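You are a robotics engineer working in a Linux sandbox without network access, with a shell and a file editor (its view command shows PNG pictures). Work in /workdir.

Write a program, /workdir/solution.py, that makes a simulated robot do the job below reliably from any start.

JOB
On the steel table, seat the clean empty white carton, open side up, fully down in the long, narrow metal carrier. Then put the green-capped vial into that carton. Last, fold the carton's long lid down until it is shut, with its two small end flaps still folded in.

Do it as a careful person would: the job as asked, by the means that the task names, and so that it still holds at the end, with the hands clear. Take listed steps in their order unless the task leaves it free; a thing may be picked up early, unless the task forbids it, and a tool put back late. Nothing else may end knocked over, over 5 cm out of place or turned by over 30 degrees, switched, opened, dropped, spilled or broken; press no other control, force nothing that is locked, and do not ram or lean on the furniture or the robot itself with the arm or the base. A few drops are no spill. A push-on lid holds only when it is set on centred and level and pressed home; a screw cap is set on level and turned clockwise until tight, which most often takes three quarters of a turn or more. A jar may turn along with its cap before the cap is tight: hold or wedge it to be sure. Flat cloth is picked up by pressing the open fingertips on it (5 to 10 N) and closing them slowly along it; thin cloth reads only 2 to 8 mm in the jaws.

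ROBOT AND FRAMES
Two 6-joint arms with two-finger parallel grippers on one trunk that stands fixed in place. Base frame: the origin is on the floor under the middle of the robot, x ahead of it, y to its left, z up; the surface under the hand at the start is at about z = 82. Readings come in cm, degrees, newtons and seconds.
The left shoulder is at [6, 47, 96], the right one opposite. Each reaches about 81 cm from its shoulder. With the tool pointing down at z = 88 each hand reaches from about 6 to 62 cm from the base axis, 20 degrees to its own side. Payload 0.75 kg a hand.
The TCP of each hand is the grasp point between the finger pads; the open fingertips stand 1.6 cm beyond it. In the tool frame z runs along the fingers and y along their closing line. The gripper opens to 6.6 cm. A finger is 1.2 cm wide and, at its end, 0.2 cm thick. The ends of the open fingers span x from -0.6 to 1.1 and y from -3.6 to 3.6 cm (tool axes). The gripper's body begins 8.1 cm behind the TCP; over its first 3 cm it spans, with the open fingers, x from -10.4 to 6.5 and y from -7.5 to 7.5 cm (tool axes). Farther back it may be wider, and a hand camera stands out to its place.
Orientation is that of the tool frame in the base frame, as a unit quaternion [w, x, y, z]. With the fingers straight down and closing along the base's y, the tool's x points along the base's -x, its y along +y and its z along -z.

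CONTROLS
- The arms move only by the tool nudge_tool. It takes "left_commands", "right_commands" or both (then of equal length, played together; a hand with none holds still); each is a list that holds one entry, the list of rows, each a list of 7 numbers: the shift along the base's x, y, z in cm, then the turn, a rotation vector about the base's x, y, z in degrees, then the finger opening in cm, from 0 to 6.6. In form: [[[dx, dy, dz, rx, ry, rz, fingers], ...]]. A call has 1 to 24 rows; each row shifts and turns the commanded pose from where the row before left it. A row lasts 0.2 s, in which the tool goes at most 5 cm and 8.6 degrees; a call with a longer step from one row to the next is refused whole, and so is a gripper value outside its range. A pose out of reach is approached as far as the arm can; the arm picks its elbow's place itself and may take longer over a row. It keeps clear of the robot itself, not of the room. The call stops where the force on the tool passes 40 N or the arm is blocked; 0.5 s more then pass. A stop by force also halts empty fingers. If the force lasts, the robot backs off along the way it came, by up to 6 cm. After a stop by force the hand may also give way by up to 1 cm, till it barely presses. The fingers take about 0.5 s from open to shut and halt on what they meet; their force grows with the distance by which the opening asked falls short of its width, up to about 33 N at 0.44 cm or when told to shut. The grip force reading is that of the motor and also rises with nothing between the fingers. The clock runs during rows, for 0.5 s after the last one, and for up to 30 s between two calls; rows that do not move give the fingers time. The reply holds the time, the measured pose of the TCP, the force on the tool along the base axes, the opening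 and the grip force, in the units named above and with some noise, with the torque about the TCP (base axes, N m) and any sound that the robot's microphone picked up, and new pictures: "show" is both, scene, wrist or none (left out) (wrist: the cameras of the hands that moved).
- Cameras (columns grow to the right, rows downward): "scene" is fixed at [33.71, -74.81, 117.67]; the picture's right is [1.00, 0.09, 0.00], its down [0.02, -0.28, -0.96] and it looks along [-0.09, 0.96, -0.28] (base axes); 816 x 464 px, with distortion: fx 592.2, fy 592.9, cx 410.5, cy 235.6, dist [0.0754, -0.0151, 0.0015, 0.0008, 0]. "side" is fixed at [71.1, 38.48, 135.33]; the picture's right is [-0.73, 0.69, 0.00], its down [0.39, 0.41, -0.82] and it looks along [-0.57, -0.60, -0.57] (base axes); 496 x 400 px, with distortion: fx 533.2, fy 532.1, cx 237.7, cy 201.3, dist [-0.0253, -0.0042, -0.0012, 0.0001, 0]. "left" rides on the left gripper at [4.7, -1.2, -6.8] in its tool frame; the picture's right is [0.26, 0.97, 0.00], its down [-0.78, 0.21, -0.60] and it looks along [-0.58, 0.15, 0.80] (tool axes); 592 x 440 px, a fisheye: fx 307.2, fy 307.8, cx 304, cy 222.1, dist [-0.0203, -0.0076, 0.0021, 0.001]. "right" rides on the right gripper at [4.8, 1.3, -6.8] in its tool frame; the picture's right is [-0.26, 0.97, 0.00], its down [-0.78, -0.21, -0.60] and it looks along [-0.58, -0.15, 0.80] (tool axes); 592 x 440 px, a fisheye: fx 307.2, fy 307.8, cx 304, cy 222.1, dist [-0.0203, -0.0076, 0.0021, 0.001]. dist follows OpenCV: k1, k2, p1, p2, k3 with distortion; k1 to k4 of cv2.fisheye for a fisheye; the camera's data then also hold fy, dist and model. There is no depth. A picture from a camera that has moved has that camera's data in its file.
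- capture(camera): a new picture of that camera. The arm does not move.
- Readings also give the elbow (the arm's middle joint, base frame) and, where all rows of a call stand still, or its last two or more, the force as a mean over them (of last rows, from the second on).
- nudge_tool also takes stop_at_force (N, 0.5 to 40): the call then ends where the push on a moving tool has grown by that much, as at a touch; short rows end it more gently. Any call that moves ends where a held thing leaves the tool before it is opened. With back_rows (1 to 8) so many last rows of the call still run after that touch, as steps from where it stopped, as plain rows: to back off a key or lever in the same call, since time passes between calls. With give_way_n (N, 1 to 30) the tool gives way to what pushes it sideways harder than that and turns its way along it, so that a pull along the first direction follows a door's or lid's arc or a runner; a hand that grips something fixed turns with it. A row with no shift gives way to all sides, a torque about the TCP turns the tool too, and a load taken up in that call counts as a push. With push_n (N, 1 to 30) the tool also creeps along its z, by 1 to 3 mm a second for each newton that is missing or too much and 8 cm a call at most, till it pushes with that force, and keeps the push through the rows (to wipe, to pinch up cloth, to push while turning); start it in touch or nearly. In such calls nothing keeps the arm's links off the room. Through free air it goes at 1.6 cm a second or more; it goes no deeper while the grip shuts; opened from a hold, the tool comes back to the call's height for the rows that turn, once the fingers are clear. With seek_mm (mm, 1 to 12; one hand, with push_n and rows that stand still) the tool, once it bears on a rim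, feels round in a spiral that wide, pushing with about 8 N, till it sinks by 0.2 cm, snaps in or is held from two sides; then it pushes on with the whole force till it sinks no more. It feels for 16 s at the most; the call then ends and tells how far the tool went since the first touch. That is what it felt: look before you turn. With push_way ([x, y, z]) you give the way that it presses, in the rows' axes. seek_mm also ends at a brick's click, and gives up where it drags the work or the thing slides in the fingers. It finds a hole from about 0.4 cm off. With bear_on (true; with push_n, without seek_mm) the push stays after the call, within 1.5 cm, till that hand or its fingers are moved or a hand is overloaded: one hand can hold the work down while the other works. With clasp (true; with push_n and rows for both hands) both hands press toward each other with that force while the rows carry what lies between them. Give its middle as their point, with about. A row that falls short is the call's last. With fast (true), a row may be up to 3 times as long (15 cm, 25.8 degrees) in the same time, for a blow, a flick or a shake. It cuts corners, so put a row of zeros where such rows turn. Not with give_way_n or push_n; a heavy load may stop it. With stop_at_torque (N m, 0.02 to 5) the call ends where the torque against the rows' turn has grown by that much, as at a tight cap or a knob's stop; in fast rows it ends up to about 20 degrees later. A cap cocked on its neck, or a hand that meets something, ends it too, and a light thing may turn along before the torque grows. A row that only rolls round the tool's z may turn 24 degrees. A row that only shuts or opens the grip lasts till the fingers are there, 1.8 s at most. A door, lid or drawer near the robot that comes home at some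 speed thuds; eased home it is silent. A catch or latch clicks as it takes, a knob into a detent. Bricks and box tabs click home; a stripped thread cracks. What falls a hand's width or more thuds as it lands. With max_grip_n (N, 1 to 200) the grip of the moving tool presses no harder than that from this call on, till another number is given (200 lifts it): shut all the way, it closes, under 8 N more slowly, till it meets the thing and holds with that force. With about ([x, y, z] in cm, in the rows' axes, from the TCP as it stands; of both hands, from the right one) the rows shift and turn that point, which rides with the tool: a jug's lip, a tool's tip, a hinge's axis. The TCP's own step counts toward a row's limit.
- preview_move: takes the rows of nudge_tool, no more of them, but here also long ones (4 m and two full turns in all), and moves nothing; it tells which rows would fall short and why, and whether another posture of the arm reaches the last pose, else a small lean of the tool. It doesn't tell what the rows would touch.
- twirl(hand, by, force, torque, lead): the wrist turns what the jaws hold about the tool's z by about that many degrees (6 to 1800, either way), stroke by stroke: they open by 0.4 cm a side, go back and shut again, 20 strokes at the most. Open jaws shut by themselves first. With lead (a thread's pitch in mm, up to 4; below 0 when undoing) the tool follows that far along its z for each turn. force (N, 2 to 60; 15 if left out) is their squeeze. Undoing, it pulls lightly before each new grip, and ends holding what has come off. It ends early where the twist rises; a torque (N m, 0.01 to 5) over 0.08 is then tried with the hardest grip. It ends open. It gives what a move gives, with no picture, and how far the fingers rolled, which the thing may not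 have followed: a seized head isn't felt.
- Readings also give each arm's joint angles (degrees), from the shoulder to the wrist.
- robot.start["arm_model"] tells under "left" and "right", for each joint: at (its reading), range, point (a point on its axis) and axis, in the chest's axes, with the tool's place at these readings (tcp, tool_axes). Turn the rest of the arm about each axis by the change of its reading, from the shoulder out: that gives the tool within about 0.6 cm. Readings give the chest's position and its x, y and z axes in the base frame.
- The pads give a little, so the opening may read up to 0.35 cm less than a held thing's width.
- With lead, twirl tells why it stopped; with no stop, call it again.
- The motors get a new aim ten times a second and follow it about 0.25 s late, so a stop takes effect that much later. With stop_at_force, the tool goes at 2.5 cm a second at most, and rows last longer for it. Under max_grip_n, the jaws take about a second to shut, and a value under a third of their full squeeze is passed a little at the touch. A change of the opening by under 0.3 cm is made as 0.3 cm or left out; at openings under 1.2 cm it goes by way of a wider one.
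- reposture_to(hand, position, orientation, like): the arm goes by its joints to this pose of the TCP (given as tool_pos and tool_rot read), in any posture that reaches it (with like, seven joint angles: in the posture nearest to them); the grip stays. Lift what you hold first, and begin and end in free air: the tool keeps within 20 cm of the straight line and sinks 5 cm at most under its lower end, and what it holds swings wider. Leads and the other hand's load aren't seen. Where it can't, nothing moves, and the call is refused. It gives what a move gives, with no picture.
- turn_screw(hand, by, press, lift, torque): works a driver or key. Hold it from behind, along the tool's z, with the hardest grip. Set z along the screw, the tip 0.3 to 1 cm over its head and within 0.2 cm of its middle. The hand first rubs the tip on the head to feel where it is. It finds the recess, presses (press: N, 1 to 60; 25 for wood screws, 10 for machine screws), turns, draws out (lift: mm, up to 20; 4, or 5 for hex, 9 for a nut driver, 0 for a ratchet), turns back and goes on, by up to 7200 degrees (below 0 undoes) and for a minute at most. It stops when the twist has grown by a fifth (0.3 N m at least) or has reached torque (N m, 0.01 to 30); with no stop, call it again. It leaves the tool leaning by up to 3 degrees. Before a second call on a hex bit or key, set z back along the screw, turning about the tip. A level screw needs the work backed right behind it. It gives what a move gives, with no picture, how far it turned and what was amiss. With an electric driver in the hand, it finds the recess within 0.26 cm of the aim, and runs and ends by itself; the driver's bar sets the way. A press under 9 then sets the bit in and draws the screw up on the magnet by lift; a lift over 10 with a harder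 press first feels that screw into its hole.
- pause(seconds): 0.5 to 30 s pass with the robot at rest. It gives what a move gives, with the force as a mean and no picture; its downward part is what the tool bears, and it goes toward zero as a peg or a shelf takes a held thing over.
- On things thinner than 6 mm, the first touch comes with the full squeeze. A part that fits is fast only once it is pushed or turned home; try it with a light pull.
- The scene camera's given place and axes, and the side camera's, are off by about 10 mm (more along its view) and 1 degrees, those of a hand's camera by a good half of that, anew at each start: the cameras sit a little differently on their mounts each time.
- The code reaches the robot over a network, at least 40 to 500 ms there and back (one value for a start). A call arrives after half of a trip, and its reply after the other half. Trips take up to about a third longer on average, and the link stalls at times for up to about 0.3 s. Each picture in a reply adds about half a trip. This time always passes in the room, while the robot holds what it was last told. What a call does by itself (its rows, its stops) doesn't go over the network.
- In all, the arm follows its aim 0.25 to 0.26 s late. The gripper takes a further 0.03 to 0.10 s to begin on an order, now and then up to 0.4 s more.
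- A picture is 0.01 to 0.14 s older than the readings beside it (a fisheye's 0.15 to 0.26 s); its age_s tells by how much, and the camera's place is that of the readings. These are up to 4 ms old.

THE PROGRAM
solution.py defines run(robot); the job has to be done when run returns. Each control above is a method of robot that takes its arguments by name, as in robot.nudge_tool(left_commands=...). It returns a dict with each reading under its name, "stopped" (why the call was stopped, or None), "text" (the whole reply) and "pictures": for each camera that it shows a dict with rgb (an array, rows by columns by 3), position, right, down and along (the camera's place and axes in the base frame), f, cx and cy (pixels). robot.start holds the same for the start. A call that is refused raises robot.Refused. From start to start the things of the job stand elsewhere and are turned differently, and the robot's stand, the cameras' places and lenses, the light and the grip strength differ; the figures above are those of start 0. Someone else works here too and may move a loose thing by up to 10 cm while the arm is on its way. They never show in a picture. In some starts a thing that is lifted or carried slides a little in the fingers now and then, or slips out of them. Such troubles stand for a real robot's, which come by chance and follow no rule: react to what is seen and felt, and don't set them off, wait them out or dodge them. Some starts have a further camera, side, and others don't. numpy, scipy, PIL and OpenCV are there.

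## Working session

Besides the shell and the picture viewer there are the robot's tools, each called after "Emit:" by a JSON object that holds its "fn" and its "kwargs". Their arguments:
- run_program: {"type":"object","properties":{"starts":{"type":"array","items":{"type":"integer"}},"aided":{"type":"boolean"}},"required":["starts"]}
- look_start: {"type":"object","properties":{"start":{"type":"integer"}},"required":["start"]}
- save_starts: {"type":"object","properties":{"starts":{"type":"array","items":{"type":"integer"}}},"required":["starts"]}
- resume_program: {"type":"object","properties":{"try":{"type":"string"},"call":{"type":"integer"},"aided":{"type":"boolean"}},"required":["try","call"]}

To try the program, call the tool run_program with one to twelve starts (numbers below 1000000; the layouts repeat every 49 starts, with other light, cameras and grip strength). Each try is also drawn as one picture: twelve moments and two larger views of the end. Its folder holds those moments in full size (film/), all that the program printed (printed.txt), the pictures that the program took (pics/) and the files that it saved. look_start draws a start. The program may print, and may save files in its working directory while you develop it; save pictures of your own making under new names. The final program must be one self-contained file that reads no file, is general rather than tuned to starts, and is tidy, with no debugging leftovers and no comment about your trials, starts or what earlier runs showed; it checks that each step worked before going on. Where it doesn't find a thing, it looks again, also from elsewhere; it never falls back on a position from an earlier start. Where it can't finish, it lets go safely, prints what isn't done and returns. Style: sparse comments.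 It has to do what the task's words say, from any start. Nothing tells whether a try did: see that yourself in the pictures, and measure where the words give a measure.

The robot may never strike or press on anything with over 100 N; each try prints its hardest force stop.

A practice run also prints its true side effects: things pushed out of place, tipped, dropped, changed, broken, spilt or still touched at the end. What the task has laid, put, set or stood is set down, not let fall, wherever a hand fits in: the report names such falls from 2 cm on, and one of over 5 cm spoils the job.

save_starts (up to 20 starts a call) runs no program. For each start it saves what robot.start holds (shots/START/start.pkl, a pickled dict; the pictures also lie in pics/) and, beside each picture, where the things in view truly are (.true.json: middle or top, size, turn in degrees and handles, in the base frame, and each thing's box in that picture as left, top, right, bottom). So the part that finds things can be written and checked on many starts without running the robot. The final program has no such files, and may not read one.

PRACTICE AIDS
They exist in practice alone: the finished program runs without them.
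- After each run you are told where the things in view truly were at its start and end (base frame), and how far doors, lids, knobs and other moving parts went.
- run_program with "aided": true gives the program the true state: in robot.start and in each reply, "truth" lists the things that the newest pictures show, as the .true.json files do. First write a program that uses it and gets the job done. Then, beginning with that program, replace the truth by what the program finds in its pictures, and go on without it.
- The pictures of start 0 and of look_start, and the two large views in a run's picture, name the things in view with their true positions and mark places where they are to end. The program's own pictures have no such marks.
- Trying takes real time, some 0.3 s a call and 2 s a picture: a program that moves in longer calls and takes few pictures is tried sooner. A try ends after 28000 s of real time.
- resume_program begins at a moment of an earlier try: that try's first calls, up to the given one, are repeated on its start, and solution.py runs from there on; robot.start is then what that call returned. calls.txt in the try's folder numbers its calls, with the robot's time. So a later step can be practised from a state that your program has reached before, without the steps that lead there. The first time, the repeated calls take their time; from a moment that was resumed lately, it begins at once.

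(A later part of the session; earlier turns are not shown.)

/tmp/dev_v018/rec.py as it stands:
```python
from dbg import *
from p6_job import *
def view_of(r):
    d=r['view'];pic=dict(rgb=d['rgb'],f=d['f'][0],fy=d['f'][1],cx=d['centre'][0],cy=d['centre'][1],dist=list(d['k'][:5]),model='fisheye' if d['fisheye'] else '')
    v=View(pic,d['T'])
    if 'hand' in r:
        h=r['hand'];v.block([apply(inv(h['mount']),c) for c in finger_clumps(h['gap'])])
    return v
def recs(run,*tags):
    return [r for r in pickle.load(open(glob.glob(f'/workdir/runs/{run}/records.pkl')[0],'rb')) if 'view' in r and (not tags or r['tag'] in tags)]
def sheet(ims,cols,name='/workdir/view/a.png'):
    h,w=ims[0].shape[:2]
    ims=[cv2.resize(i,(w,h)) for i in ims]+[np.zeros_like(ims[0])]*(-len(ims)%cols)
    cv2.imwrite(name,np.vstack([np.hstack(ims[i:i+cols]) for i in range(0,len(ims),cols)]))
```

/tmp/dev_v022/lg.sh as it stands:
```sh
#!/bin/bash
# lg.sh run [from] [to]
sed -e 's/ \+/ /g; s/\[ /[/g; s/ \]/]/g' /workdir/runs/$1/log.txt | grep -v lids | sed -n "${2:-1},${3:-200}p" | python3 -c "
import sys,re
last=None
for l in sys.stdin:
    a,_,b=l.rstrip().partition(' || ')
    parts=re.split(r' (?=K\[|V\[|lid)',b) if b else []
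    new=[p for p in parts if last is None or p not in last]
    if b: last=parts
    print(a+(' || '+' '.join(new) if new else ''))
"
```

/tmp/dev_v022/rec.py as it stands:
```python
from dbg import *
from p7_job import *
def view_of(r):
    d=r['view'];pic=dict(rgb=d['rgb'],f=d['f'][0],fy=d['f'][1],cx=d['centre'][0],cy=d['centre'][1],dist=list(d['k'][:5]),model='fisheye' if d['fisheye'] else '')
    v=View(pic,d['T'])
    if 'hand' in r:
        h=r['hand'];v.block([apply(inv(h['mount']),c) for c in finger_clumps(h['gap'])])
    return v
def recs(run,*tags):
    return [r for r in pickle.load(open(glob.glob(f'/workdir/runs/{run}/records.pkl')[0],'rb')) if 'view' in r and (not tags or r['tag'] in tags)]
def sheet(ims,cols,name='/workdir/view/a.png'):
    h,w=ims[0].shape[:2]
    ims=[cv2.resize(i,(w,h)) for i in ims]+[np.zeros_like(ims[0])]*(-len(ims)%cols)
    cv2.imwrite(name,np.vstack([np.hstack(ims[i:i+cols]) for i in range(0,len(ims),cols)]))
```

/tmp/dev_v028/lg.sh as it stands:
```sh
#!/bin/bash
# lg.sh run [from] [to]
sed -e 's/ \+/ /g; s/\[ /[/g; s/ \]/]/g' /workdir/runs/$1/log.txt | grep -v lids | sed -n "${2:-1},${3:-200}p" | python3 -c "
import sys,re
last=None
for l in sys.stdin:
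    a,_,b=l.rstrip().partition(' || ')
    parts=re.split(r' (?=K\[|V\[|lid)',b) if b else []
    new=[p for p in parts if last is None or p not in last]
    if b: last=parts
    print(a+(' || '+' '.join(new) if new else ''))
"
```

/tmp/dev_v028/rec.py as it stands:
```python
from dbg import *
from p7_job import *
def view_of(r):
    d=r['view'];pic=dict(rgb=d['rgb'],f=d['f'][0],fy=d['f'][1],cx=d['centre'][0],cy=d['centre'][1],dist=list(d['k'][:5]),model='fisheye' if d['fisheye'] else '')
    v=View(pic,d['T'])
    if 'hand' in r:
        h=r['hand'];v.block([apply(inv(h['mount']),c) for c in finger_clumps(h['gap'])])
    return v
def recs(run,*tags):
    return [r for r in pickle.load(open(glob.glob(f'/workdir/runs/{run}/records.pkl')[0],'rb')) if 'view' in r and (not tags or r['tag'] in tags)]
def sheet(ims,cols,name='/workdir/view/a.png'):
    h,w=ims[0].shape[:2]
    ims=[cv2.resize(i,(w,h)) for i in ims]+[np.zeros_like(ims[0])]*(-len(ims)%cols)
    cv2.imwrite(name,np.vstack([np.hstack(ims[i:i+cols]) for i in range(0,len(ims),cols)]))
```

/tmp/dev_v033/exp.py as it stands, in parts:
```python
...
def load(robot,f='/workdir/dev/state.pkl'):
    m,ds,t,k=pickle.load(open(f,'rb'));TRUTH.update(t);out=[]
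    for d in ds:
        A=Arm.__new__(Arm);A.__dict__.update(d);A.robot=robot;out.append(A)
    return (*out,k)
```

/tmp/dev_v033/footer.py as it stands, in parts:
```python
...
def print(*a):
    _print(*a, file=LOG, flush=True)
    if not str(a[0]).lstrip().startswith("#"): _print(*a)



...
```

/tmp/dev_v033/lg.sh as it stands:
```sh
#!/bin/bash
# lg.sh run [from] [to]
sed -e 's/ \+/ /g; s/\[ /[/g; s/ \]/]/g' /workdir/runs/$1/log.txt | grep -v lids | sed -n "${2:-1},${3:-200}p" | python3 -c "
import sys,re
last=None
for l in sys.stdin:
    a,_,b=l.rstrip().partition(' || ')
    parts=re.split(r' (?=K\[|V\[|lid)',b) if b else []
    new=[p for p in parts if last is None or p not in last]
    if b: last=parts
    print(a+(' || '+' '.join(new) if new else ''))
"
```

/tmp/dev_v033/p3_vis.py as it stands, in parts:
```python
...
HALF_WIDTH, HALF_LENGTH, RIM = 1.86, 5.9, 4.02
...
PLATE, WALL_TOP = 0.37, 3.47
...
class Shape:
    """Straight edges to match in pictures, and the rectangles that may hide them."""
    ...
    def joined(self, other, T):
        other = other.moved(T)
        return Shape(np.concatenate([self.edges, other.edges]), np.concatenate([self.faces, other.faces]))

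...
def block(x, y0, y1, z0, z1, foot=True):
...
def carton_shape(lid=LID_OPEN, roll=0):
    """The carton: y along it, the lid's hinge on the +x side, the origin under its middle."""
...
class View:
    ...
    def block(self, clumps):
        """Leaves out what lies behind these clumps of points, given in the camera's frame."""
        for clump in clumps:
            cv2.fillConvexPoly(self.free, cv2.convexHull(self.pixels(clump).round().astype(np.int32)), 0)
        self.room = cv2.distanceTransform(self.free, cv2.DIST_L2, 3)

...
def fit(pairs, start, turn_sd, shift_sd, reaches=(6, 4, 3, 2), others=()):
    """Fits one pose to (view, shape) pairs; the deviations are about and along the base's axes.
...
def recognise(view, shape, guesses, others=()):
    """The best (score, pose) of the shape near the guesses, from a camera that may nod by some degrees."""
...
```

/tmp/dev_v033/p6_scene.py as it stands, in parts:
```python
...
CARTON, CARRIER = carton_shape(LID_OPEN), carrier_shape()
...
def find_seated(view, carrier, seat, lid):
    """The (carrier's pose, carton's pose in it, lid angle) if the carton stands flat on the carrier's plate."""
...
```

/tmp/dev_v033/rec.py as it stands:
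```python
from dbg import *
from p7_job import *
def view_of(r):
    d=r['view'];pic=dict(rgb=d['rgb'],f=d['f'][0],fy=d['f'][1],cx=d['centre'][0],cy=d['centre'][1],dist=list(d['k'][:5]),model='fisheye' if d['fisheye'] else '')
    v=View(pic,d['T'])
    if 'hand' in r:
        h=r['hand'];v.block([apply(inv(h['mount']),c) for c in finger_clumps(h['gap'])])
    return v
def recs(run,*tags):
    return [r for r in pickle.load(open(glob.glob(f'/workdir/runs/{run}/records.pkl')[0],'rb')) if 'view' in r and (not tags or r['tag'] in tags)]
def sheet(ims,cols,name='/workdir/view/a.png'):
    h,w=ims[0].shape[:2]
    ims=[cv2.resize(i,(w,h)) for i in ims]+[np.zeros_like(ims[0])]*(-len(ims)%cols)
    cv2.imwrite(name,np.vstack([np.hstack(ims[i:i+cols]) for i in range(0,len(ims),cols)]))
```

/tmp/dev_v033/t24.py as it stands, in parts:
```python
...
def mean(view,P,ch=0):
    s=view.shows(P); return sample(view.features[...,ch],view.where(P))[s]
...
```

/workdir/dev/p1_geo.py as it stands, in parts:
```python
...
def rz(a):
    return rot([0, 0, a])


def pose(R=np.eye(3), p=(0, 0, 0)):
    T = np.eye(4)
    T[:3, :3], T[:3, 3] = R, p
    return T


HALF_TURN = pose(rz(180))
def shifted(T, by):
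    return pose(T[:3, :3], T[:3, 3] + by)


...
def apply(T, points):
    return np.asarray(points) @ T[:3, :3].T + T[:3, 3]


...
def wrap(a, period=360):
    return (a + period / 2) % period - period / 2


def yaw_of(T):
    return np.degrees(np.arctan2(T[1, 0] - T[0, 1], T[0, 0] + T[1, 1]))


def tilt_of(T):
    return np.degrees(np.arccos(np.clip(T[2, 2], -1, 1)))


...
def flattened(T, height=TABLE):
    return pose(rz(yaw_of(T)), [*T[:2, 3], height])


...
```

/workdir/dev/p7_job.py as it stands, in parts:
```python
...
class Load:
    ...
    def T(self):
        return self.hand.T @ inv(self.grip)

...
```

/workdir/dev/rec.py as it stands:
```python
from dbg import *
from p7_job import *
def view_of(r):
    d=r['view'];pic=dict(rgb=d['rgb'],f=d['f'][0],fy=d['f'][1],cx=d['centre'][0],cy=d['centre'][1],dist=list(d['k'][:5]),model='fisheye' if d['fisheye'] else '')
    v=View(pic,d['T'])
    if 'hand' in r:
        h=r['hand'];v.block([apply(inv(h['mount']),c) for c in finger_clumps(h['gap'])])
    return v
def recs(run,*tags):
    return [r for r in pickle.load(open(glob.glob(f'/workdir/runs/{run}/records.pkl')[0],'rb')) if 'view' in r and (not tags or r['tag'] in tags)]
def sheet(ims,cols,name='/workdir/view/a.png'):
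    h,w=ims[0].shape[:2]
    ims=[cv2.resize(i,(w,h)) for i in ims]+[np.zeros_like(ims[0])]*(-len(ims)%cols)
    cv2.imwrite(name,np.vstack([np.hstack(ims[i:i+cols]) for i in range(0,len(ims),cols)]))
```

```bash
cd /workdir && bash dev/lg.sh 040_start673242 | cut -c1-230; ls runs/039_start673242/pics | grep png | tr '\n' ' '; cat runs/039_start673242/pics/$(ls runs/039_start673242/pics | grep json | tail -1); cat dev/dbg.py
```

```text
#8 STEP survey
#13 recognise K [60.1 1.4 82.9] y29 t3.4 score=0.7 || C[42.1 6.4 82.] y-174 t0 K[60.3 2.7] V[42.1 -18.8 83.7] t0 lid130.3
#18 recognise C [41.4 5.6 81.8] y-175 t0.3 score=0.85 lid=130
#18 STEP seat_carton
#18 leg left c24.5 t40 direct=True
#18 sight cost=0.0 strain=0.03
#23 recognise K [60.9 3.8 82.2] y32 t2.6 score=0.85
#28 refine K [60.3 2.6 82.2] y31 t0.7 score=0.66
#28 sight cost=0.0 strain=0.12
#34 recognise C [42.7 6.7 81.9] y-172 t0.4 score=0.77 lid=130
#37 refine C [42.4 6.4 81.9] y-173 t0.6 score=0.82
#43 held gap 0.04 score=0.65 slip=[-0.08 0.04 0.47] || C[42.2 6.3 85.] y-175 t0
#43 holding gap 0.04
#46 mark [59. 1.3 83.1] y31 t1.1 score=0.62 here=0.63 || C[60.7 3.1 88.2] y-148 t2 rel[0.55 0.13 6.25] 0
#49 held gap 0.04 score=0.72 slip=[-0.08 0.04 0.55] || C[60.6 2.3 87.] y-149 t5 rel[0.04 -0.5 4.95] -1 lid130.4
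#49 holding gap 0.04
#54 inserted gap 0.04 err=[0. -0.07 -0.06] || C[60.3 2.8 82.4] y-148 t0 rel[0.03 -0.14 0.45] 0 K[60.2 2.9] lid130.5
#56 held gap 0.04 score=0.64 slip=[-0.24 0.1 1.01] || C[60.3 2.8 82.4] y-148 t0 rel[0.03 -0.14 0.35] 0
#56 holding gap 0.04
#60 sight cost=0.0 strain=0.02
#66 seated [60.3 3.4 82.3] y31 t0.6 rel=[0.09 0.1 0.37] s=[0.82 0.83 0.17 0.84] lid=130
#66 STEP load_vial
#74 vial cap=[42.8 -18.56 85.73]
#74 leg right c20.1 t5 direct=False
#78 vial cap=[42.61 -18.27 85.33]
#81 vial cap=[42.44 -18.17 85.62]
#89 holding gap 1.40 || V[42.5 -6.9 89.7] t2
#95 STEP load_vial
#98 vial cap=[43.09 -6.32 86.3] || V[42.6 -7. 83.7] t0
#98 leg left c13.9 t35 direct=True
#101 sight cost=0.0 strain=0.01
#106 seated [60.2 3.1 82.] y31 t0.9 rel=[0.08 0.14 0.39] s=[0.79 0.85 0.09 1.15] lid=130
#112 vial cap=[42.36 -7.54 85.34]
#115 vial cap=[42.46 -7.58 85.58]
#124 holding gap 1.40 || V[59.4 5.2 92.4] t0
#124 refine C [60.2 2.6 82.5] y-148 t0.2 score=0.77
#129 lowered gap 1.40 err=[0.04 0.12 0.37] || V[59.4 4.4 86.6] t0
#132 sight cost=0.0 strain=0.01 || V[59.4 4.4 84.3] t0
#137 seated [60.3 3.2 81.9] y31 t0.4 rel=[0.02 -0.19 0.59] s=[0.79 0.83 0.39 0.9] lid=130
#137 inside at=[-0.11 -2.02 3.96]
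#137 STEP fold_lid
#137 sight cost=0.0 strain=0.06
#140 seated [60.7 4.3 81.8] y32 t1.2 rel=[0.05 0.09 0.32] s=[0.8 0.85 0.07 0.75] lid=130
#143 refine C [59.8 3.6 82.5] y-148 t0.5 score=0.57
#146 refine C [60.4 2.9 82.5] y-147 t0.6 score=0.77
#150 astride err=[-0.07 0. -0.1]
#158 squeezed middle=0.15 at=[0.18 -1.08 2.63] || C[60.2 2.7 82.4] y-149 t0 rel[-0.11 -0.17 0.35] -1 V[59.4 4.3 84.3] t0 lid100.6
 #165 ['heard: thud']
#167 sight cost=0.0 strain=0.06 || lid-0.0
#172 seated [61.4 3.6 81.5] y35 t2.2 rel=[-0.53 -0.62 -3.07] s=[0.7 0.79 0.49 0.92] lid=0
#172 shut lid=0 error=0.68
#172 STEP fold_lid
#172 sight cost=0.0 strain=0.03
#175 seated [60.2 3.4 82.6] y32 t1.9 rel=[-0.25 -0.66 -1.38] s=[0.84 0.79 0.03 0.28] lid=0
#178 refine C [60.2 2.4 82.6] y-149 t1.3 score=0.77
#178 sight cost=0.0 strain=0.03
#183 seated [60.6 3.5 82.] y32 t0.1 rel=[-0.24 -0.52 -1.75] s=[0.82 0.77 0.14 2.11] lid=0
#183 shut lid=0 error=0.33
The carton is seated, holds the vial and is shut.
final rel [-0.11 -0.17 0.35] lid -0.0 vial tilt 0
# touched [('carton lid', [39.0, 6.1, 87.6], 3.0, 0), ('rear dust flap', [42.5, 1.9, 86.1], 2.9, 0), ('front dust flap', [41.6, 10.9, 86.1], 2.9, 0), ('carton carrier', [60.3, 2.7, 83.8], 0.2, 0), ('carton lid', [58.0, 1.3, 93.8],
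000_left.png 000_right.png 000_scene.png 000_side.png 017_left.png 023_left.png 029_left.png 030_scene.png 031_side.png 035_left.png 042_left.png 046_left.png 054_left.png 057_scene.png 058_side.png 061_left.png 070_left.png 081_left.png 091_right.png 095_right.png 099_right.png 109_right.png 119_right.png 128_left.png 135_left.png 139_left.png 148_left.png 163_left.png 166_left.png 170_left.png 173_left.png 201_left.png 204_left.png 208_left.png 213_left.png 216_left.png 220_left.png 225_left.png 228_left.png 232_left.png 237_left.png 240_left.png 244_left.png 249_left.png 252_left.png 255_left.png 261_left.png 264_left.png 267_left.png 273_left.png 276_left.png 279_left.png 284_left.png 288_left.png 291_left.png 296_left.png 299_left.png 303_left.png 308_left.png 311_left.png 314_left.png 320_left.png 323_left.png 326_left.png 331_left.png 334_left.png 338_left.png 343_left.png 346_left.png 349_left.png 354_left.png 358_left.png 361_left.png 366_left.png 369_left.png 372_left.png 378_left.png {"position": [46.18, 24.22, 95.99], "right": [0.7304, 0.6666, -0.1495], "down": [0.1914, 0.0104, 0.9814], "along": [0.6557, -0.7454, -0.1199], "f": 307.2, "cx": 304.0, "cy": 222.1, "fy": 307.8, "dist": [-0.0203, -0.0076, 0.0021, 0.001], "model": "fisheye", "age_s": 0.244}import sys,glob,pickle,time; sys.path.insert(0,'/workdir/dev')
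import numpy as np,cv2
from mont import mont
from lay import layout
np.set_printoptions(precision=2,suppress=True,linewidth=200)
def draw(v,items,z=2,box=None,others=()):
    im=cv2.resize(v.rgb[...,::-1],None,fx=z,fy=z,interpolation=cv2.INTER_CUBIC);allp=[]
    for i,(M,T) in enumerate(items):
        P,uv,n,ln=v.project(M,T);ok=v.visible(M,T,uv,[o for j,o in enumerate(items) if j!=i]);allp+=list(uv[ok])
        for p in uv[ok]: cv2.circle(im,tuple(int(c) for c in ((p+.5)*z-.5)*8),int(8*max(1,z/3)),[(0,0,255),(255,0,255),(0,255,0)][i%3],-1,cv2.LINE_AA,3)
    if box:
        c=(np.min(allp,0)+np.max(allp,0))/2*z if allp else v.centre*z;im=cv2.getRectSubPix(im,box,tuple(map(float,c)))
    return im
```

```bash
cd /workdir && cat > dev/t40.py <<'E'
from rec import *
ims=[cv2.imread(f'/workdir/runs/039_start673242/pics/{n}_left.png') for n in (166,201,204,208,213,378)]
sheet(ims,3)
E
cd dev && python t40.py
```

```text
(no output)
```

View /workdir/view/a.png

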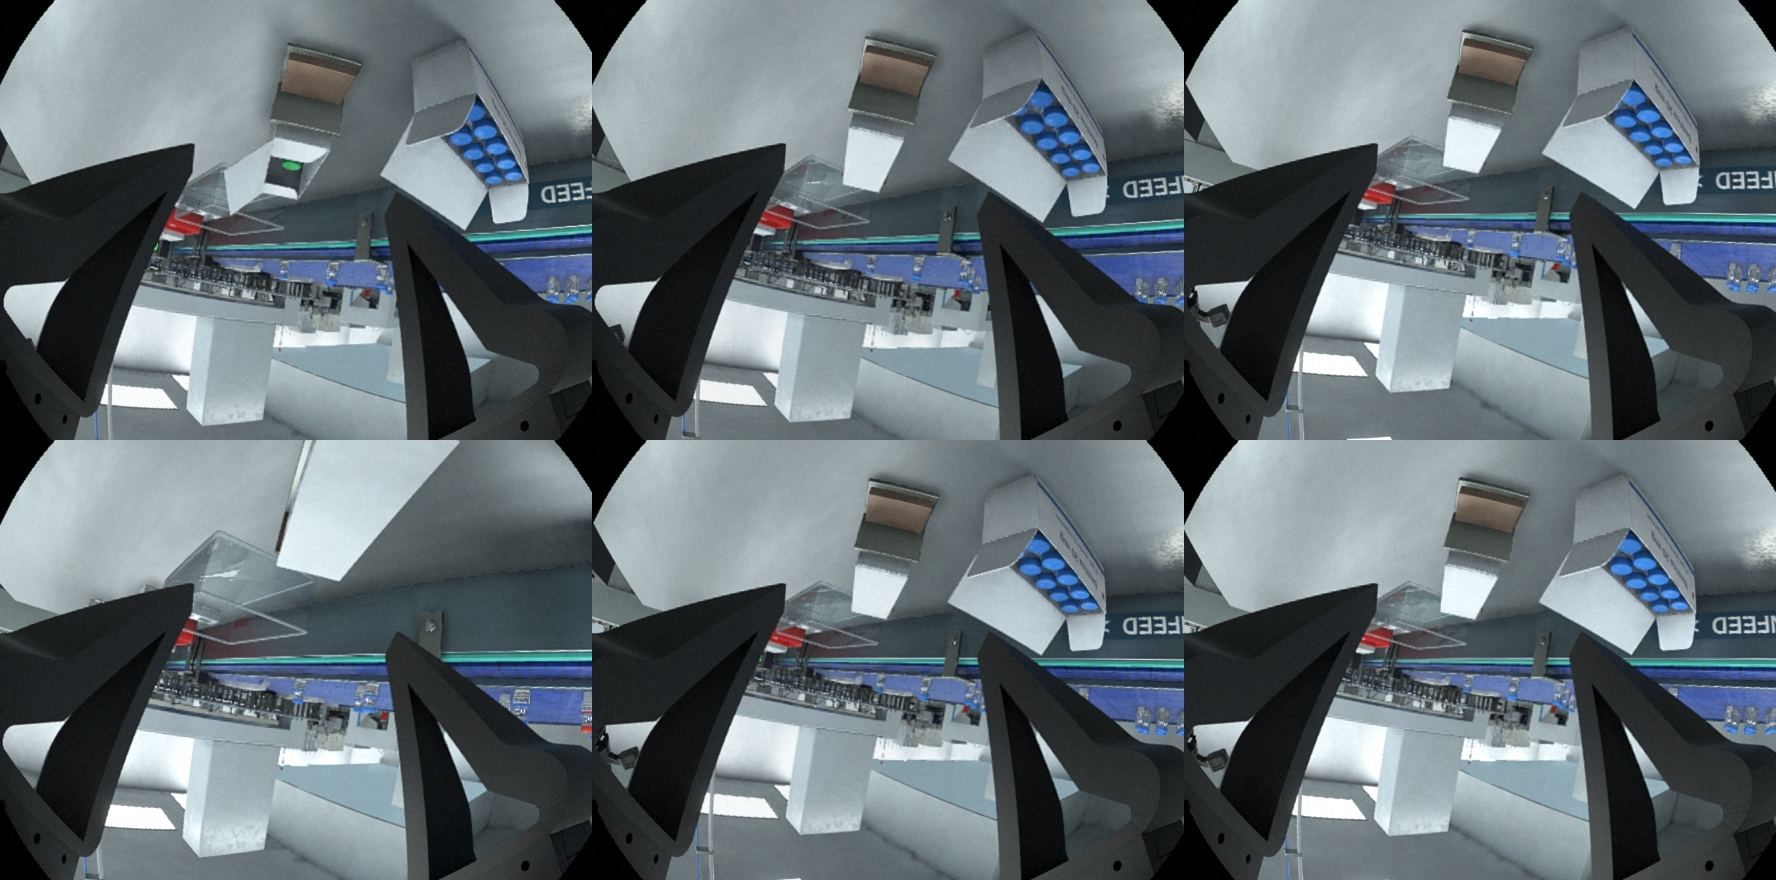

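```bash
cd /workdir && cat > dev/t41.py <<'E'
from rec import *
import os
out=[]
for d in sorted(glob.glob('/workdir/runs/0[2-4]*/records.pkl')):
    run=d.split('/')[-2]
    try: R=pickle.load(open(d,'rb'))
    except Exception as e: continue
    for r in R:
        if r['tag']=='seated' and 'view' in r and 'C' in r['truth'] and 'K' in r['truth'] and 'hand' in r and 'seat' in r:
            r['run']=run; out.append(r)
print(len(out), sum(r['lid']==0 for r in out), len({r['run'] for r in out}))
pickle.dump(out,open('/tmp/seated.pkl','wb'))
import collections
print(collections.Counter(r['run'][:3] for r in out if r['lid']==0))
E
cd dev && python t41.py; nproc; grep -n "CENTRED\|SEATED\|WITHIN_SQUEEZE\|LID_SHOVE\|^END" *.py | grep "^p[0-9]_"
```

```text
414 100 43
Counter({'020': 46, '023': 15, '024': 8, '027': 6, '033': 5, '038': 5, '026': 4, '028': 3, '034': 3, '040': 3, '031': 1, '032': 1})
2
p5_plan.py:34:CENTRED, SEATED, WITHIN_SQUEEZE = 0.5, 1.0, 2.5
p5_plan.py:35:END, LID_SHOVE = 4.2, 0.1
p7_job.py:201:        return self.seat_error() > (WITHIN_SQUEEZE if self.loaded else SEATED)
p7_job.py:365:        error, middle = self.seat_error(), self.middle_line(along) + LID_SHOVE * (self.lid > 0)
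p7_job.py:370:        if self.lid > 100 or error > CENTRED:
p7_job.py:387:                 (self.seat_error() > (CENTRED if self.squeezes < 4 else SEATED), self.fold_lid, "centring the carton")]
```

```bash
cd /workdir && cat > dev/t42.py <<'E'
from rec import *
import builtins,p3_vis,p6_scene
last={}
def lg(tag,**k):
    if tag=='seated': last.update(k)
builtins.log=lg
R=pickle.load(open('/tmp/seated.pkl','rb'))
def true_rel(r):
    t=r['truth']; return inv(t['K'])@t['C']
def usable(r,lid0=True):
    t=r['truth']; rel=true_rel(r)
    return abs(rel[2,3]-0.37)<0.15 and t['ct']<2 and norm(rel[:2,3])<3 and t.get('lid') is not None and ((abs(t['lid'])<1 and r['lid']<40) if lid0 else t['lid']>95)
def pick(lid0,per=3):
    out=[];cnt={}
    for r in R:
        if usable(r,lid0):
            cnt[r['run']]=cnt.get(r['run'],0)+1
            if cnt[r['run']]<=per: out.append(r)
    return out
def aligned(r):
    """true seat in the estimated carrier's frame, and the estimated carrier"""
    t=r['truth']; K=t['K']
    if K[:3,0]@r['T'][:3,0]<0: K=K@HALF_TURN
    return flattened(inv(K)@t['C'],PLATE)
def evaluate(S,n=2,seed=0,show=False):
    rng=np.random.default_rng(seed); E=[]
    for r in S:
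        v=r.get('_v') or view_of(r); r['_v']=v; tr=aligned(r)
        for i in range(n):
            K=shifted(flattened(r['T'])@pose(rz(rng.normal()*1.5)),rng.normal(size=3)*[0.6,0.6,0.3])
            seat=tr@pose(rz(rng.normal()),[rng.normal()*0.15,rng.normal()*0.15,0])
            lid=0 if r['truth']['lid']<1 else 130
            out=p6_scene.find_seated(v,K,seat,lid)
            s=last['seat']
            if last['T'][:3,0]@r['T'][:3,0]<0: s=HALF_TURN@s
            away=np.sign((r['T'][:3,3]-v.T[:3,3])@r['T'][:3,1]); hs=np.sign(tr[0,0])
            d=apply(inv(r['T']),v.T[:3,3])
            e=[out is not None,(s[0,3]-tr[0,3])*hs,(s[1,3]-tr[1,3])*away,wrap(yaw_of(s)-yaw_of(tr),180),last['lid'],np.degrees(np.arctan2(d[2]-4,norm(d[:2]))),d[0]*hs,*last['s']]
            E.append(e)
            if show: print(r['run'],r['n'],np.array(e,float))
    return np.array(E,float)
def stats(E):
    return 'ok %d/%d lid0 %d | x %.2f+-%.2f max %.2f | y %.2f+-%.2f max %.2f | yaw +-%.2f max %.1f | err>.3: %d | under %.3f over %.3f'%(E[:,0].sum(),len(E),(E[:,4]==0).sum(),E[:,1].mean(),E[:,1].std(),abs(E[:,1]).max(),E[:,2].mean(),E[:,2].std(),abs(E[:,2]).max(),E[:,3].std(),abs(E[:,3]).max(),(abs(E[:,1])+0.05*abs(E[:,3])>0.3).sum(),E[:,7].mean(),E[:,8].mean())
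if __name__=='__main__':
    S=pick(True); print(len(S)); t=time.time()
    E=evaluate(S,1,show=True); print(stats(E),time.time()-t)
E
cd dev && python t42.py
```

```text
52
020_start10 127 [ 1.    0.09  0.23 -0.33  0.   37.83 -0.84  0.72  0.8   0.05  0.67]
020_start10 130 [ 0.   -0.19 -1.46 -0.65 70.   37.34 -0.95  0.61  0.61  0.13  0.75]
020_start10 136 [ 1.    0.1   0.17 -0.37  0.   36.56 -2.27  0.73  0.83  0.01  0.12]
020_start18 162 [ 1.    0.29  0.14 -0.38  0.   30.33 -0.03  0.71  0.82  0.18  0.74]
020_start31 161 [ 1.    0.19  0.1  -0.56  0.   23.98  0.16  0.79  0.8   0.06  0.39]
020_start31 164 [ 1.    0.17  0.13 -0.47  0.   25.81  0.2   0.83  0.81  0.1   0.72]
020_start31 170 [ 1.    0.2   0.3  -0.82  0.   25.39  0.33  0.83  0.76  0.12  0.77]
023_start111 145 [ 1.    0.1  -0.09 -1.72  0.   30.15  0.03  0.74  0.72  0.45  1.44]
023_start117 148 [ 1.    0.29 -0.08  0.43  0.   22.95  1.49  0.77  0.81  0.19  0.46]
023_start119 135 [ 1.    0.19  0.17  0.43  0.   51.4  -0.62  0.75  0.9   0.1   0.89]
023_start129 263 [ 1.    0.22  0.   -0.79  0.   22.44  0.66  0.77  0.8   0.24  0.27]
023_start129 266 [ 1.    0.19  0.04 -0.2   0.   24.39  0.33  0.81  0.83  0.13  0.24]
023_start129 287 [ 1.    0.23  0.11  0.54  0.   24.66  0.44  0.83  0.79  0.14  0.1 ]
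023_start130 203 [ 1.    0.17  0.16 -0.47  0.   20.71 -1.14  0.76  0.77  0.11  1.01]
024_start113 147 [ 1.   -0.06  0.08  0.03  0.   45.26 -2.44  0.69  0.88  0.21  2.51]
024_start113 150 [ 1.    0.03  0.22  0.35  0.   41.5  -0.14  0.79  0.89  0.09  1.61]
024_start113 156 [ 1.    0.09 -0.05  0.16  0.   41.46 -1.67  0.74  0.76  0.25  2.24]
024_start126 167 [ 1.    0.09  0.09 -0.43  0.   52.02  1.03  0.78  0.9   0.2   2.6 ]
024_start131 170 [ 1.   -0.05  0.12 -0.23  0.   35.8  -1.1   0.58  0.65  0.08  0.72]
024_start132 160 [ 1.   -0.16  0.09  1.32  0.   50.09 -1.61  0.59  0.86  0.01  0.2 ]
024_start139 141 [ 1.    0.07  0.22  0.11  0.   48.97 -2.83  0.73  0.87  0.14  2.1 ]
024_start178 172 [ 1.    0.08 -0.03  0.65  0.   23.59  1.32  0.84  0.83  0.02  0.31]
026_start164 228 [ 1.   -0.11  0.23 -0.15  0.   49.33 -1.33  0.71  0.88  0.19  2.4 ]
026_start24 202 [ 1.    0.14  0.11  0.52  0.   51.18  1.7   0.74  0.88  0.06  0.69]
026_start26 211 [ 1.    0.16 -0.11 -1.45  0.   40.58 -1.63  0.77  0.79  0.46  1.31]
026_start3 215 [ 1.    0.34  0.26 -1.67  0.   33.95  0.05  0.82  0.83  0.08  1.24]
027_start27 264 [ 1.    0.16  0.18  0.02  0.   42.7   0.98  0.79  0.86  0.05  0.75]
027_start29 255 [ 1.    0.07  0.17  0.51  0.   49.67  1.53  0.75  0.89  0.05  0.56]
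027_start30 252 [ 1.    0.15 -0.04 -0.17  0.   45.28  1.1   0.69  0.83  0.08  0.95]
027_start30 255 [ 1.    0.37  0.05 -0.02  0.   52.53 -3.12  0.76  0.75  0.44  2.84]
027_start30 258 [ 1.    0.06 -0.09 -0.51  0.   53.65 -4.18  0.78  0.77  0.15  0.56]
027_start35 334 [ 1.    0.13  0.   -0.77  0.   49.26  1.49  0.84  0.75  0.19  1.76]
028_start38 289 [ 1.   -0.04  0.28 -0.11  0.   36.02 -1.26  0.67  0.84  0.25  3.55]
028_start40 313 [ 1.    0.08 -0.16  1.38  0.   22.71 -4.31  0.69  0.79  0.05  0.49]
031_start36 160 [ 1.    0.09 -0.05 -0.02  0.   27.27 -1.63  0.76  0.77  0.3   1.43]
032_start39 131 [ 1.    0.19  0.3   0.69  5.   47.94  3.93  0.75  0.77  0.11  0.78]
033_start37 279 [ 1.    0.13  0.13 -0.03  0.   38.04 -3.05  0.66  0.81  0.05  0.33]
033_start42 314 [ 1.    0.09  0.04 -0.37  0.   29.22 -2.57  0.73  0.73  0.24  0.46]
033_start42 317 [ 1.    0.2   0.07 -0.02  0.   40.55 -0.08  0.55  0.76  0.15  1.44]
033_start42 338 [ 1.   -0.04  0.09 -0.43  0.   40.91 -0.54  0.51  0.82  0.35  4.89]
033_start43 296 [ 1.   -0.07  0.14 -1.24  0.   50.21 -1.5   0.68  0.8   0.03  0.86]
034_start42 5 [ 1.    0.11  0.14 -0.45  0.   45.57  0.01  0.65  0.81  0.1   1.65]
034_start42 26 [ 1.    0.12  0.14 -0.48  0.   49.41  0.44  0.58  0.88  0.06  0.98]
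034_start42 29 [ 1.   -0.04 -0.04  0.85  0.   52.66 -4.72  0.65  0.88  0.15  1.78]
038_start138239 137 [ 1.    0.1  -0.43 -0.18  0.   40.36 -0.67  0.68  0.81  0.06  0.51]
038_start138239 140 [ 1.    0.23  0.35  0.24  0.   33.22 -0.44  0.73  0.82  0.04  0.55]
038_start138239 148 [ 1.    0.22  0.33 -0.07  0.   33.43 -0.56  0.79  0.79  0.04  0.07]
038_start355227 145 [ 1.    0.11 -0.23 -0.66  0.   45.59 -2.28  0.77  0.65  0.47  0.85]
038_start894033 165 [ 1.    0.11  0.18  0.51  0.   51.71  0.61  0.68  0.84  0.14  1.76]
040_start673242 172 [ 1.    0.01  0.22  0.83  0.   22.49 -0.5   0.8   0.79  0.09  0.5 ]
040_start673242 175 [ 1.    0.11  0.37  0.08  0.   22.03  0.21  0.84  0.8   0.1   0.34]
040_start673242 183 [ 1.    0.05  0.27  1.    0.   23.01  0.36  0.82  0.77  0.22  2.86]
ok 51/52 lid0 50 | x 0.11+-0.12 max 0.37 | y 0.07+-0.26 max 1.46 | yaw +-0.66 max 1.7 | err>.3: 4 | under 0.732 over 0.805 34.80476975440979
```

```bash
cd /workdir && cat > dev/t43.py <<'E'
from t42 import *
import p3_vis
def make(free=-2.09,top=4.08,hinge=1.74,hl=5.9,topf=None):
    topf=top if topf is None else topf
    edges, faces = block(HALF_WIDTH, -HALF_LENGTH, HALF_LENGTH, 0, RIM)
    faces[:1] = [[(-HALF_WIDTH, -HALF_LENGTH, z), *faces[0][1:]] for z in (0, RIM - 0.1)]
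    a,b=np.array([hinge,-hl,top]),np.array([hinge,hl,top]); out=np.array([free-hinge,0,topf-top])
    edges[3]=[a,b]; edges+=[[a+out,b+out],[a,a+out],[b,b+out]]; faces.append([a,b-a,out])
    return Shape(edges,faces)
S=pick(True,2)
for r in S:
    v=r['_v']=view_of(r); tr=aligned(r)
    s,K=fit([(v,CARRIER.joined(carton_shape(0),r['seat']))],r['T'],[2]*3,[.5]*3,(3,2)); r['K']=K
def score(sh):
    out=[]
    for r in S:
        v=r['_v']; tr=aligned(r)
        s,K=fit([(v,CARRIER.joined(sh,tr))],r['K'],[2]*3,[.5]*3,(4,3,2))
        s2,C=fit([(v,sh)],K@tr,[.05,.05,2],[.5,.5,.01],(3,2),[(CARRIER,K)])
        d=inv(K@tr)@C; away=np.sign((C[:3,3]-v.T[:3,3])@C[:3,1])
        out.append([s,s2,d[0,3],d[1,3]*away,yaw_of(d)])
    out=np.array(out); return np.r_[out.mean(0),out.std(0)[2:]]
if __name__=='__main__':
    np.set_printoptions(precision=3)
    base=dict(free=-2.09,top=4.08,hinge=1.74,hl=5.9)
    print(len(S),score(carton_shape(0)))
    for k,vals in dict(free=(-2.09,-2.0,-1.9,-1.8),top=(4.0,4.15,4.22,4.3),hinge=(1.65,1.82,1.9),hl=(5.8,6.0),topf=(4.0,4.15,4.25)).items():
        for x in vals: print(k,x,score(make(**dict(base,**{k:x}))))
E
cd dev && python t43.py
```

```text
43 [0.682 0.709 0.02  0.031 0.066 0.047 0.037 0.679]
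free -2.09 [0.682 0.709 0.021 0.03  0.077 0.045 0.037 0.639]
free -2.0 [ 0.706  0.75   0.009  0.028 -0.069  0.04   0.046  0.66 ]
free -1.9 [ 0.684  0.673  0.002  0.02  -0.105  0.037  0.044  0.467]
free -1.8 [ 0.668  0.631 -0.021  0.027 -0.055  0.038  0.042  0.479]
top 4.0 [ 0.647  0.6    0.024  0.028 -0.159  0.044  0.037  0.447]
top 4.15 [0.678 0.671 0.021 0.028 0.079 0.045 0.044 0.624]
top 4.22 [ 0.671  0.636  0.025 -0.009  0.07   0.046  0.049  0.542]
top 4.3 [ 0.656  0.596  0.024  0.    -0.062  0.05   0.043  0.647]
hinge 1.65 [0.665 0.652 0.019 0.027 0.022 0.062 0.045 0.652]
hinge 1.82 [ 0.684  0.679  0.018  0.032 -0.118  0.039  0.041  0.489]
hinge 1.9 [ 0.687  0.672  0.007  0.03  -0.15   0.043  0.041  0.508]
hl 5.8 [0.672 0.643 0.02  0.014 0.12  0.039 0.049 0.615]
hl 6.0 [0.673 0.682 0.023 0.034 0.093 0.045 0.058 0.747]
topf 4.0 [ 0.65   0.606  0.023  0.027 -0.177  0.045  0.039  0.437]
topf 4.15 [0.677 0.684 0.024 0.03  0.068 0.054 0.043 0.69 ]
topf 4.25 [0.667 0.633 0.019 0.024 0.141 0.056 0.046 0.707]
```

```bash
cd /workdir && cat > dev/t44.py <<'E'
from t42 import *
import json,p3_vis
# unaided pictures, with the camera mount and the truth of the aided run of the same start
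def extra(run,aided,pics,tr_from=None):
    A=[r for r in R if r['run']==aided and r['lid']==0][0]; out=[]
    for p in pics:
        d=json.load(open(f'/workdir/runs/{run}/pics/{p}.json')); d['rgb']=cv2.imread(f'/workdir/runs/{run}/pics/{p}.png')[...,::-1].copy()
        r=dict(A); r['view']=dict(A['view'],rgb=d['rgb']); r['run']=run; r['n']=p; r.pop('_v',None)
        v=view_of(r); best=None
        # place the model by trying hard
        for dx in (-2,0,2):
            for dy in (-2,0,2):
                s,K=recognise(v,CARRIER.joined(carton_shape(0),aligned(A)),[shifted(A['T'],[dx,dy,0])])
                if best is None or s>best[0]: best=s,K
        r['T']=best[1]; print(run,p,round(best[0],2),best[1][:3,3],tilt_of(best[1])); out.append(r)
    return out
if __name__=='__main__':
    X=extra('039_start673242','040_start673242',['201_left','204_left','213_left','216_left','225_left','378_left'])
    X+=extra('036_start138239','038_start138239',['161_left'])+extra('037_start355227','038_start355227',['168_right'])+extra('037_start894033','038_start894033',['197_left'])
    pickle.dump(X,open('/tmp/extra.pkl','wb'))
    E=evaluate(X,4,show=True); print(stats(E))
E
cd dev && python t44.py
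```

```text
039_start673242 201_left 0.78 [60.28  4.19 83.19] 5.914351511970238
039_start673242 204_left 0.79 [60.54  4.41 81.49] 0.45224055666011975
039_start673242 213_left 0.78 [60.86  4.15 81.99] 0.6538299120434715
039_start673242 216_left 0.79 [59.45  4.24 83.86] 5.782168505577741
039_start673242 225_left 0.78 [59.87  4.61 83.85] 6.1381136757443615
039_start673242 378_left 0.8 [60.59  4.08 82.08] 0.5746425282211687
036_start138239 161_left 0.65 [39.72  1.57 82.1 ] 2.804329050255999
037_start355227 168_right 0.7 [ 45.18 -17.04  81.91] 1.749927452100651
037_start894033 197_left 0.65 [37.52  8.9  82.17] 5.110782841170669
039_start673242 201_left [ 1.    0.2  -0.05  0.24  0.   24.94  0.57  0.82  0.78  0.15  0.29]
039_start673242 201_left [ 1.    0.09 -0.    1.25  0.   24.94  0.57  0.81  0.78  0.11  0.65]
039_start673242 201_left [ 1.    0.08 -0.02  1.21  0.   24.94  0.57  0.82  0.78  0.14  0.6 ]
039_start673242 201_left [ 1.    0.17 -0.04  0.42  0.   24.94  0.57  0.82  0.78  0.14  0.35]
039_start673242 204_left [ 1.    0.19  0.13 -0.55  0.   22.06  0.54  0.82  0.8   0.03  0.39]
039_start673242 204_left [ 1.    0.19  0.27 -0.63  0.   22.06  0.54  0.81  0.79  0.15  0.43]
039_start673242 204_left [ 1.    0.16  0.17 -0.29  0.   22.06  0.54  0.82  0.8   0.06  0.53]
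039_start673242 204_left [ 1.    0.12  0.2  -0.19  0.   22.06  0.54  0.82  0.8   0.1   0.42]
039_start673242 213_left [ 1.    0.    0.2   0.76  0.   21.04  0.35  0.8   0.79  0.11  1.55]
039_start673242 213_left [ 1.    0.09 -0.13  0.6   0.   21.04  0.35  0.8   0.79  0.29  1.37]
039_start673242 213_left [ 1.    0.14  0.08 -0.53  0.   21.04  0.35  0.8   0.79  0.09  1.09]
039_start673242 213_left [ 1.    0.08 -0.02  0.16  0.   21.04  0.35  0.8   0.79  0.15  1.26]
039_start673242 216_left [ 1.    0.21  0.15 -0.28  0.   23.61  0.44  0.83  0.77  0.09  0.28]
039_start673242 216_left [ 1.    0.16  0.13  0.27  0.   23.61  0.44  0.83  0.76  0.08  0.37]
039_start673242 216_left [ 1.    0.01  0.19  1.23  0.   23.61  0.44  0.82  0.76  0.04  0.78]
039_start673242 216_left [ 1.    0.2   0.21 -0.3   0.   23.61  0.44  0.83  0.77  0.03  0.38]
039_start673242 225_left [ 1.    0.17  0.02  0.51  0.   24.16  0.58  0.84  0.79  0.17  0.84]
039_start673242 225_left [ 1.    0.05 -0.01  1.28  0.   24.16  0.58  0.83  0.77  0.19  1.04]
039_start673242 225_left [ 1.    0.14  0.03  0.4   0.   24.16  0.58  0.83  0.78  0.12  0.51]
039_start673242 225_left [ 1.    0.11  0.04  1.32  0.   24.16  0.58  0.83  0.77  0.17  1.49]
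039_start673242 378_left [ 1.    0.18 -0.06 -0.3   0.   21.3   0.57  0.83  0.8   0.27  0.66]
039_start673242 378_left [ 1.    0.14  0.12 -0.39  0.   21.3   0.57  0.83  0.8   0.05  0.63]
039_start673242 378_left [ 1.    0.08  0.14  0.28  0.   21.3   0.57  0.83  0.8   0.04  0.74]
039_start673242 378_left [ 1.    0.19  0.01 -0.41  0.   21.3   0.57  0.83  0.8   0.18  0.58]
036_start138239 161_left [ 1.    0.05  0.34  0.03  0.   38.68 -2.25  0.69  0.85  0.14  1.27]
036_start138239 161_left [ 1.    0.11  0.38  0.06  0.   38.68 -2.25  0.71  0.85  0.06  0.72]
036_start138239 161_left [ 1.    0.19  0.43 -0.08  0.   38.68 -2.25  0.72  0.85  0.04  0.78]
036_start138239 161_left [ 1.    0.05 -0.1  -0.31  0.   38.68 -2.25  0.7   0.74  0.39  1.31]
037_start355227 168_right [ 1.    0.39 -0.09 -0.08  0.   45.64 -1.86  0.81  0.89  0.37  2.94]
037_start355227 168_right [ 1.    0.31  0.18  0.37  0.   45.64 -1.86  0.8   0.89  0.12  1.62]
037_start355227 168_right [ 1.    0.38  0.22  0.64  0.   45.64 -1.86  0.81  0.89  0.08  1.61]
037_start355227 168_right [ 1.    0.18  0.1   0.46  0.   45.64 -1.86  0.78  0.89  0.24  2.77]
037_start894033 197_left [ 1.    0.3   0.45 -1.46  0.   51.52 -0.17  0.63  0.82  0.3   4.71]
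037_start894033 197_left [ 1.    0.12  0.46  0.13  0.   51.52 -0.17  0.73  0.83  0.2   2.95]
037_start894033 197_left [ 1.    0.09 -0.22  0.28  0.   51.52 -0.17  0.77  0.72  0.33  2.53]
037_start894033 197_left [ 1.    0.15  0.44  0.07  0.   51.52 -0.17  0.67  0.83  0.25  2.87]
ok 36/36 lid0 36 | x 0.15+-0.09 max 0.39 | y 0.12+-0.17 max 0.46 | yaw +-0.61 max 1.5 | err>.3: 4 | under 0.792 over 0.801
```

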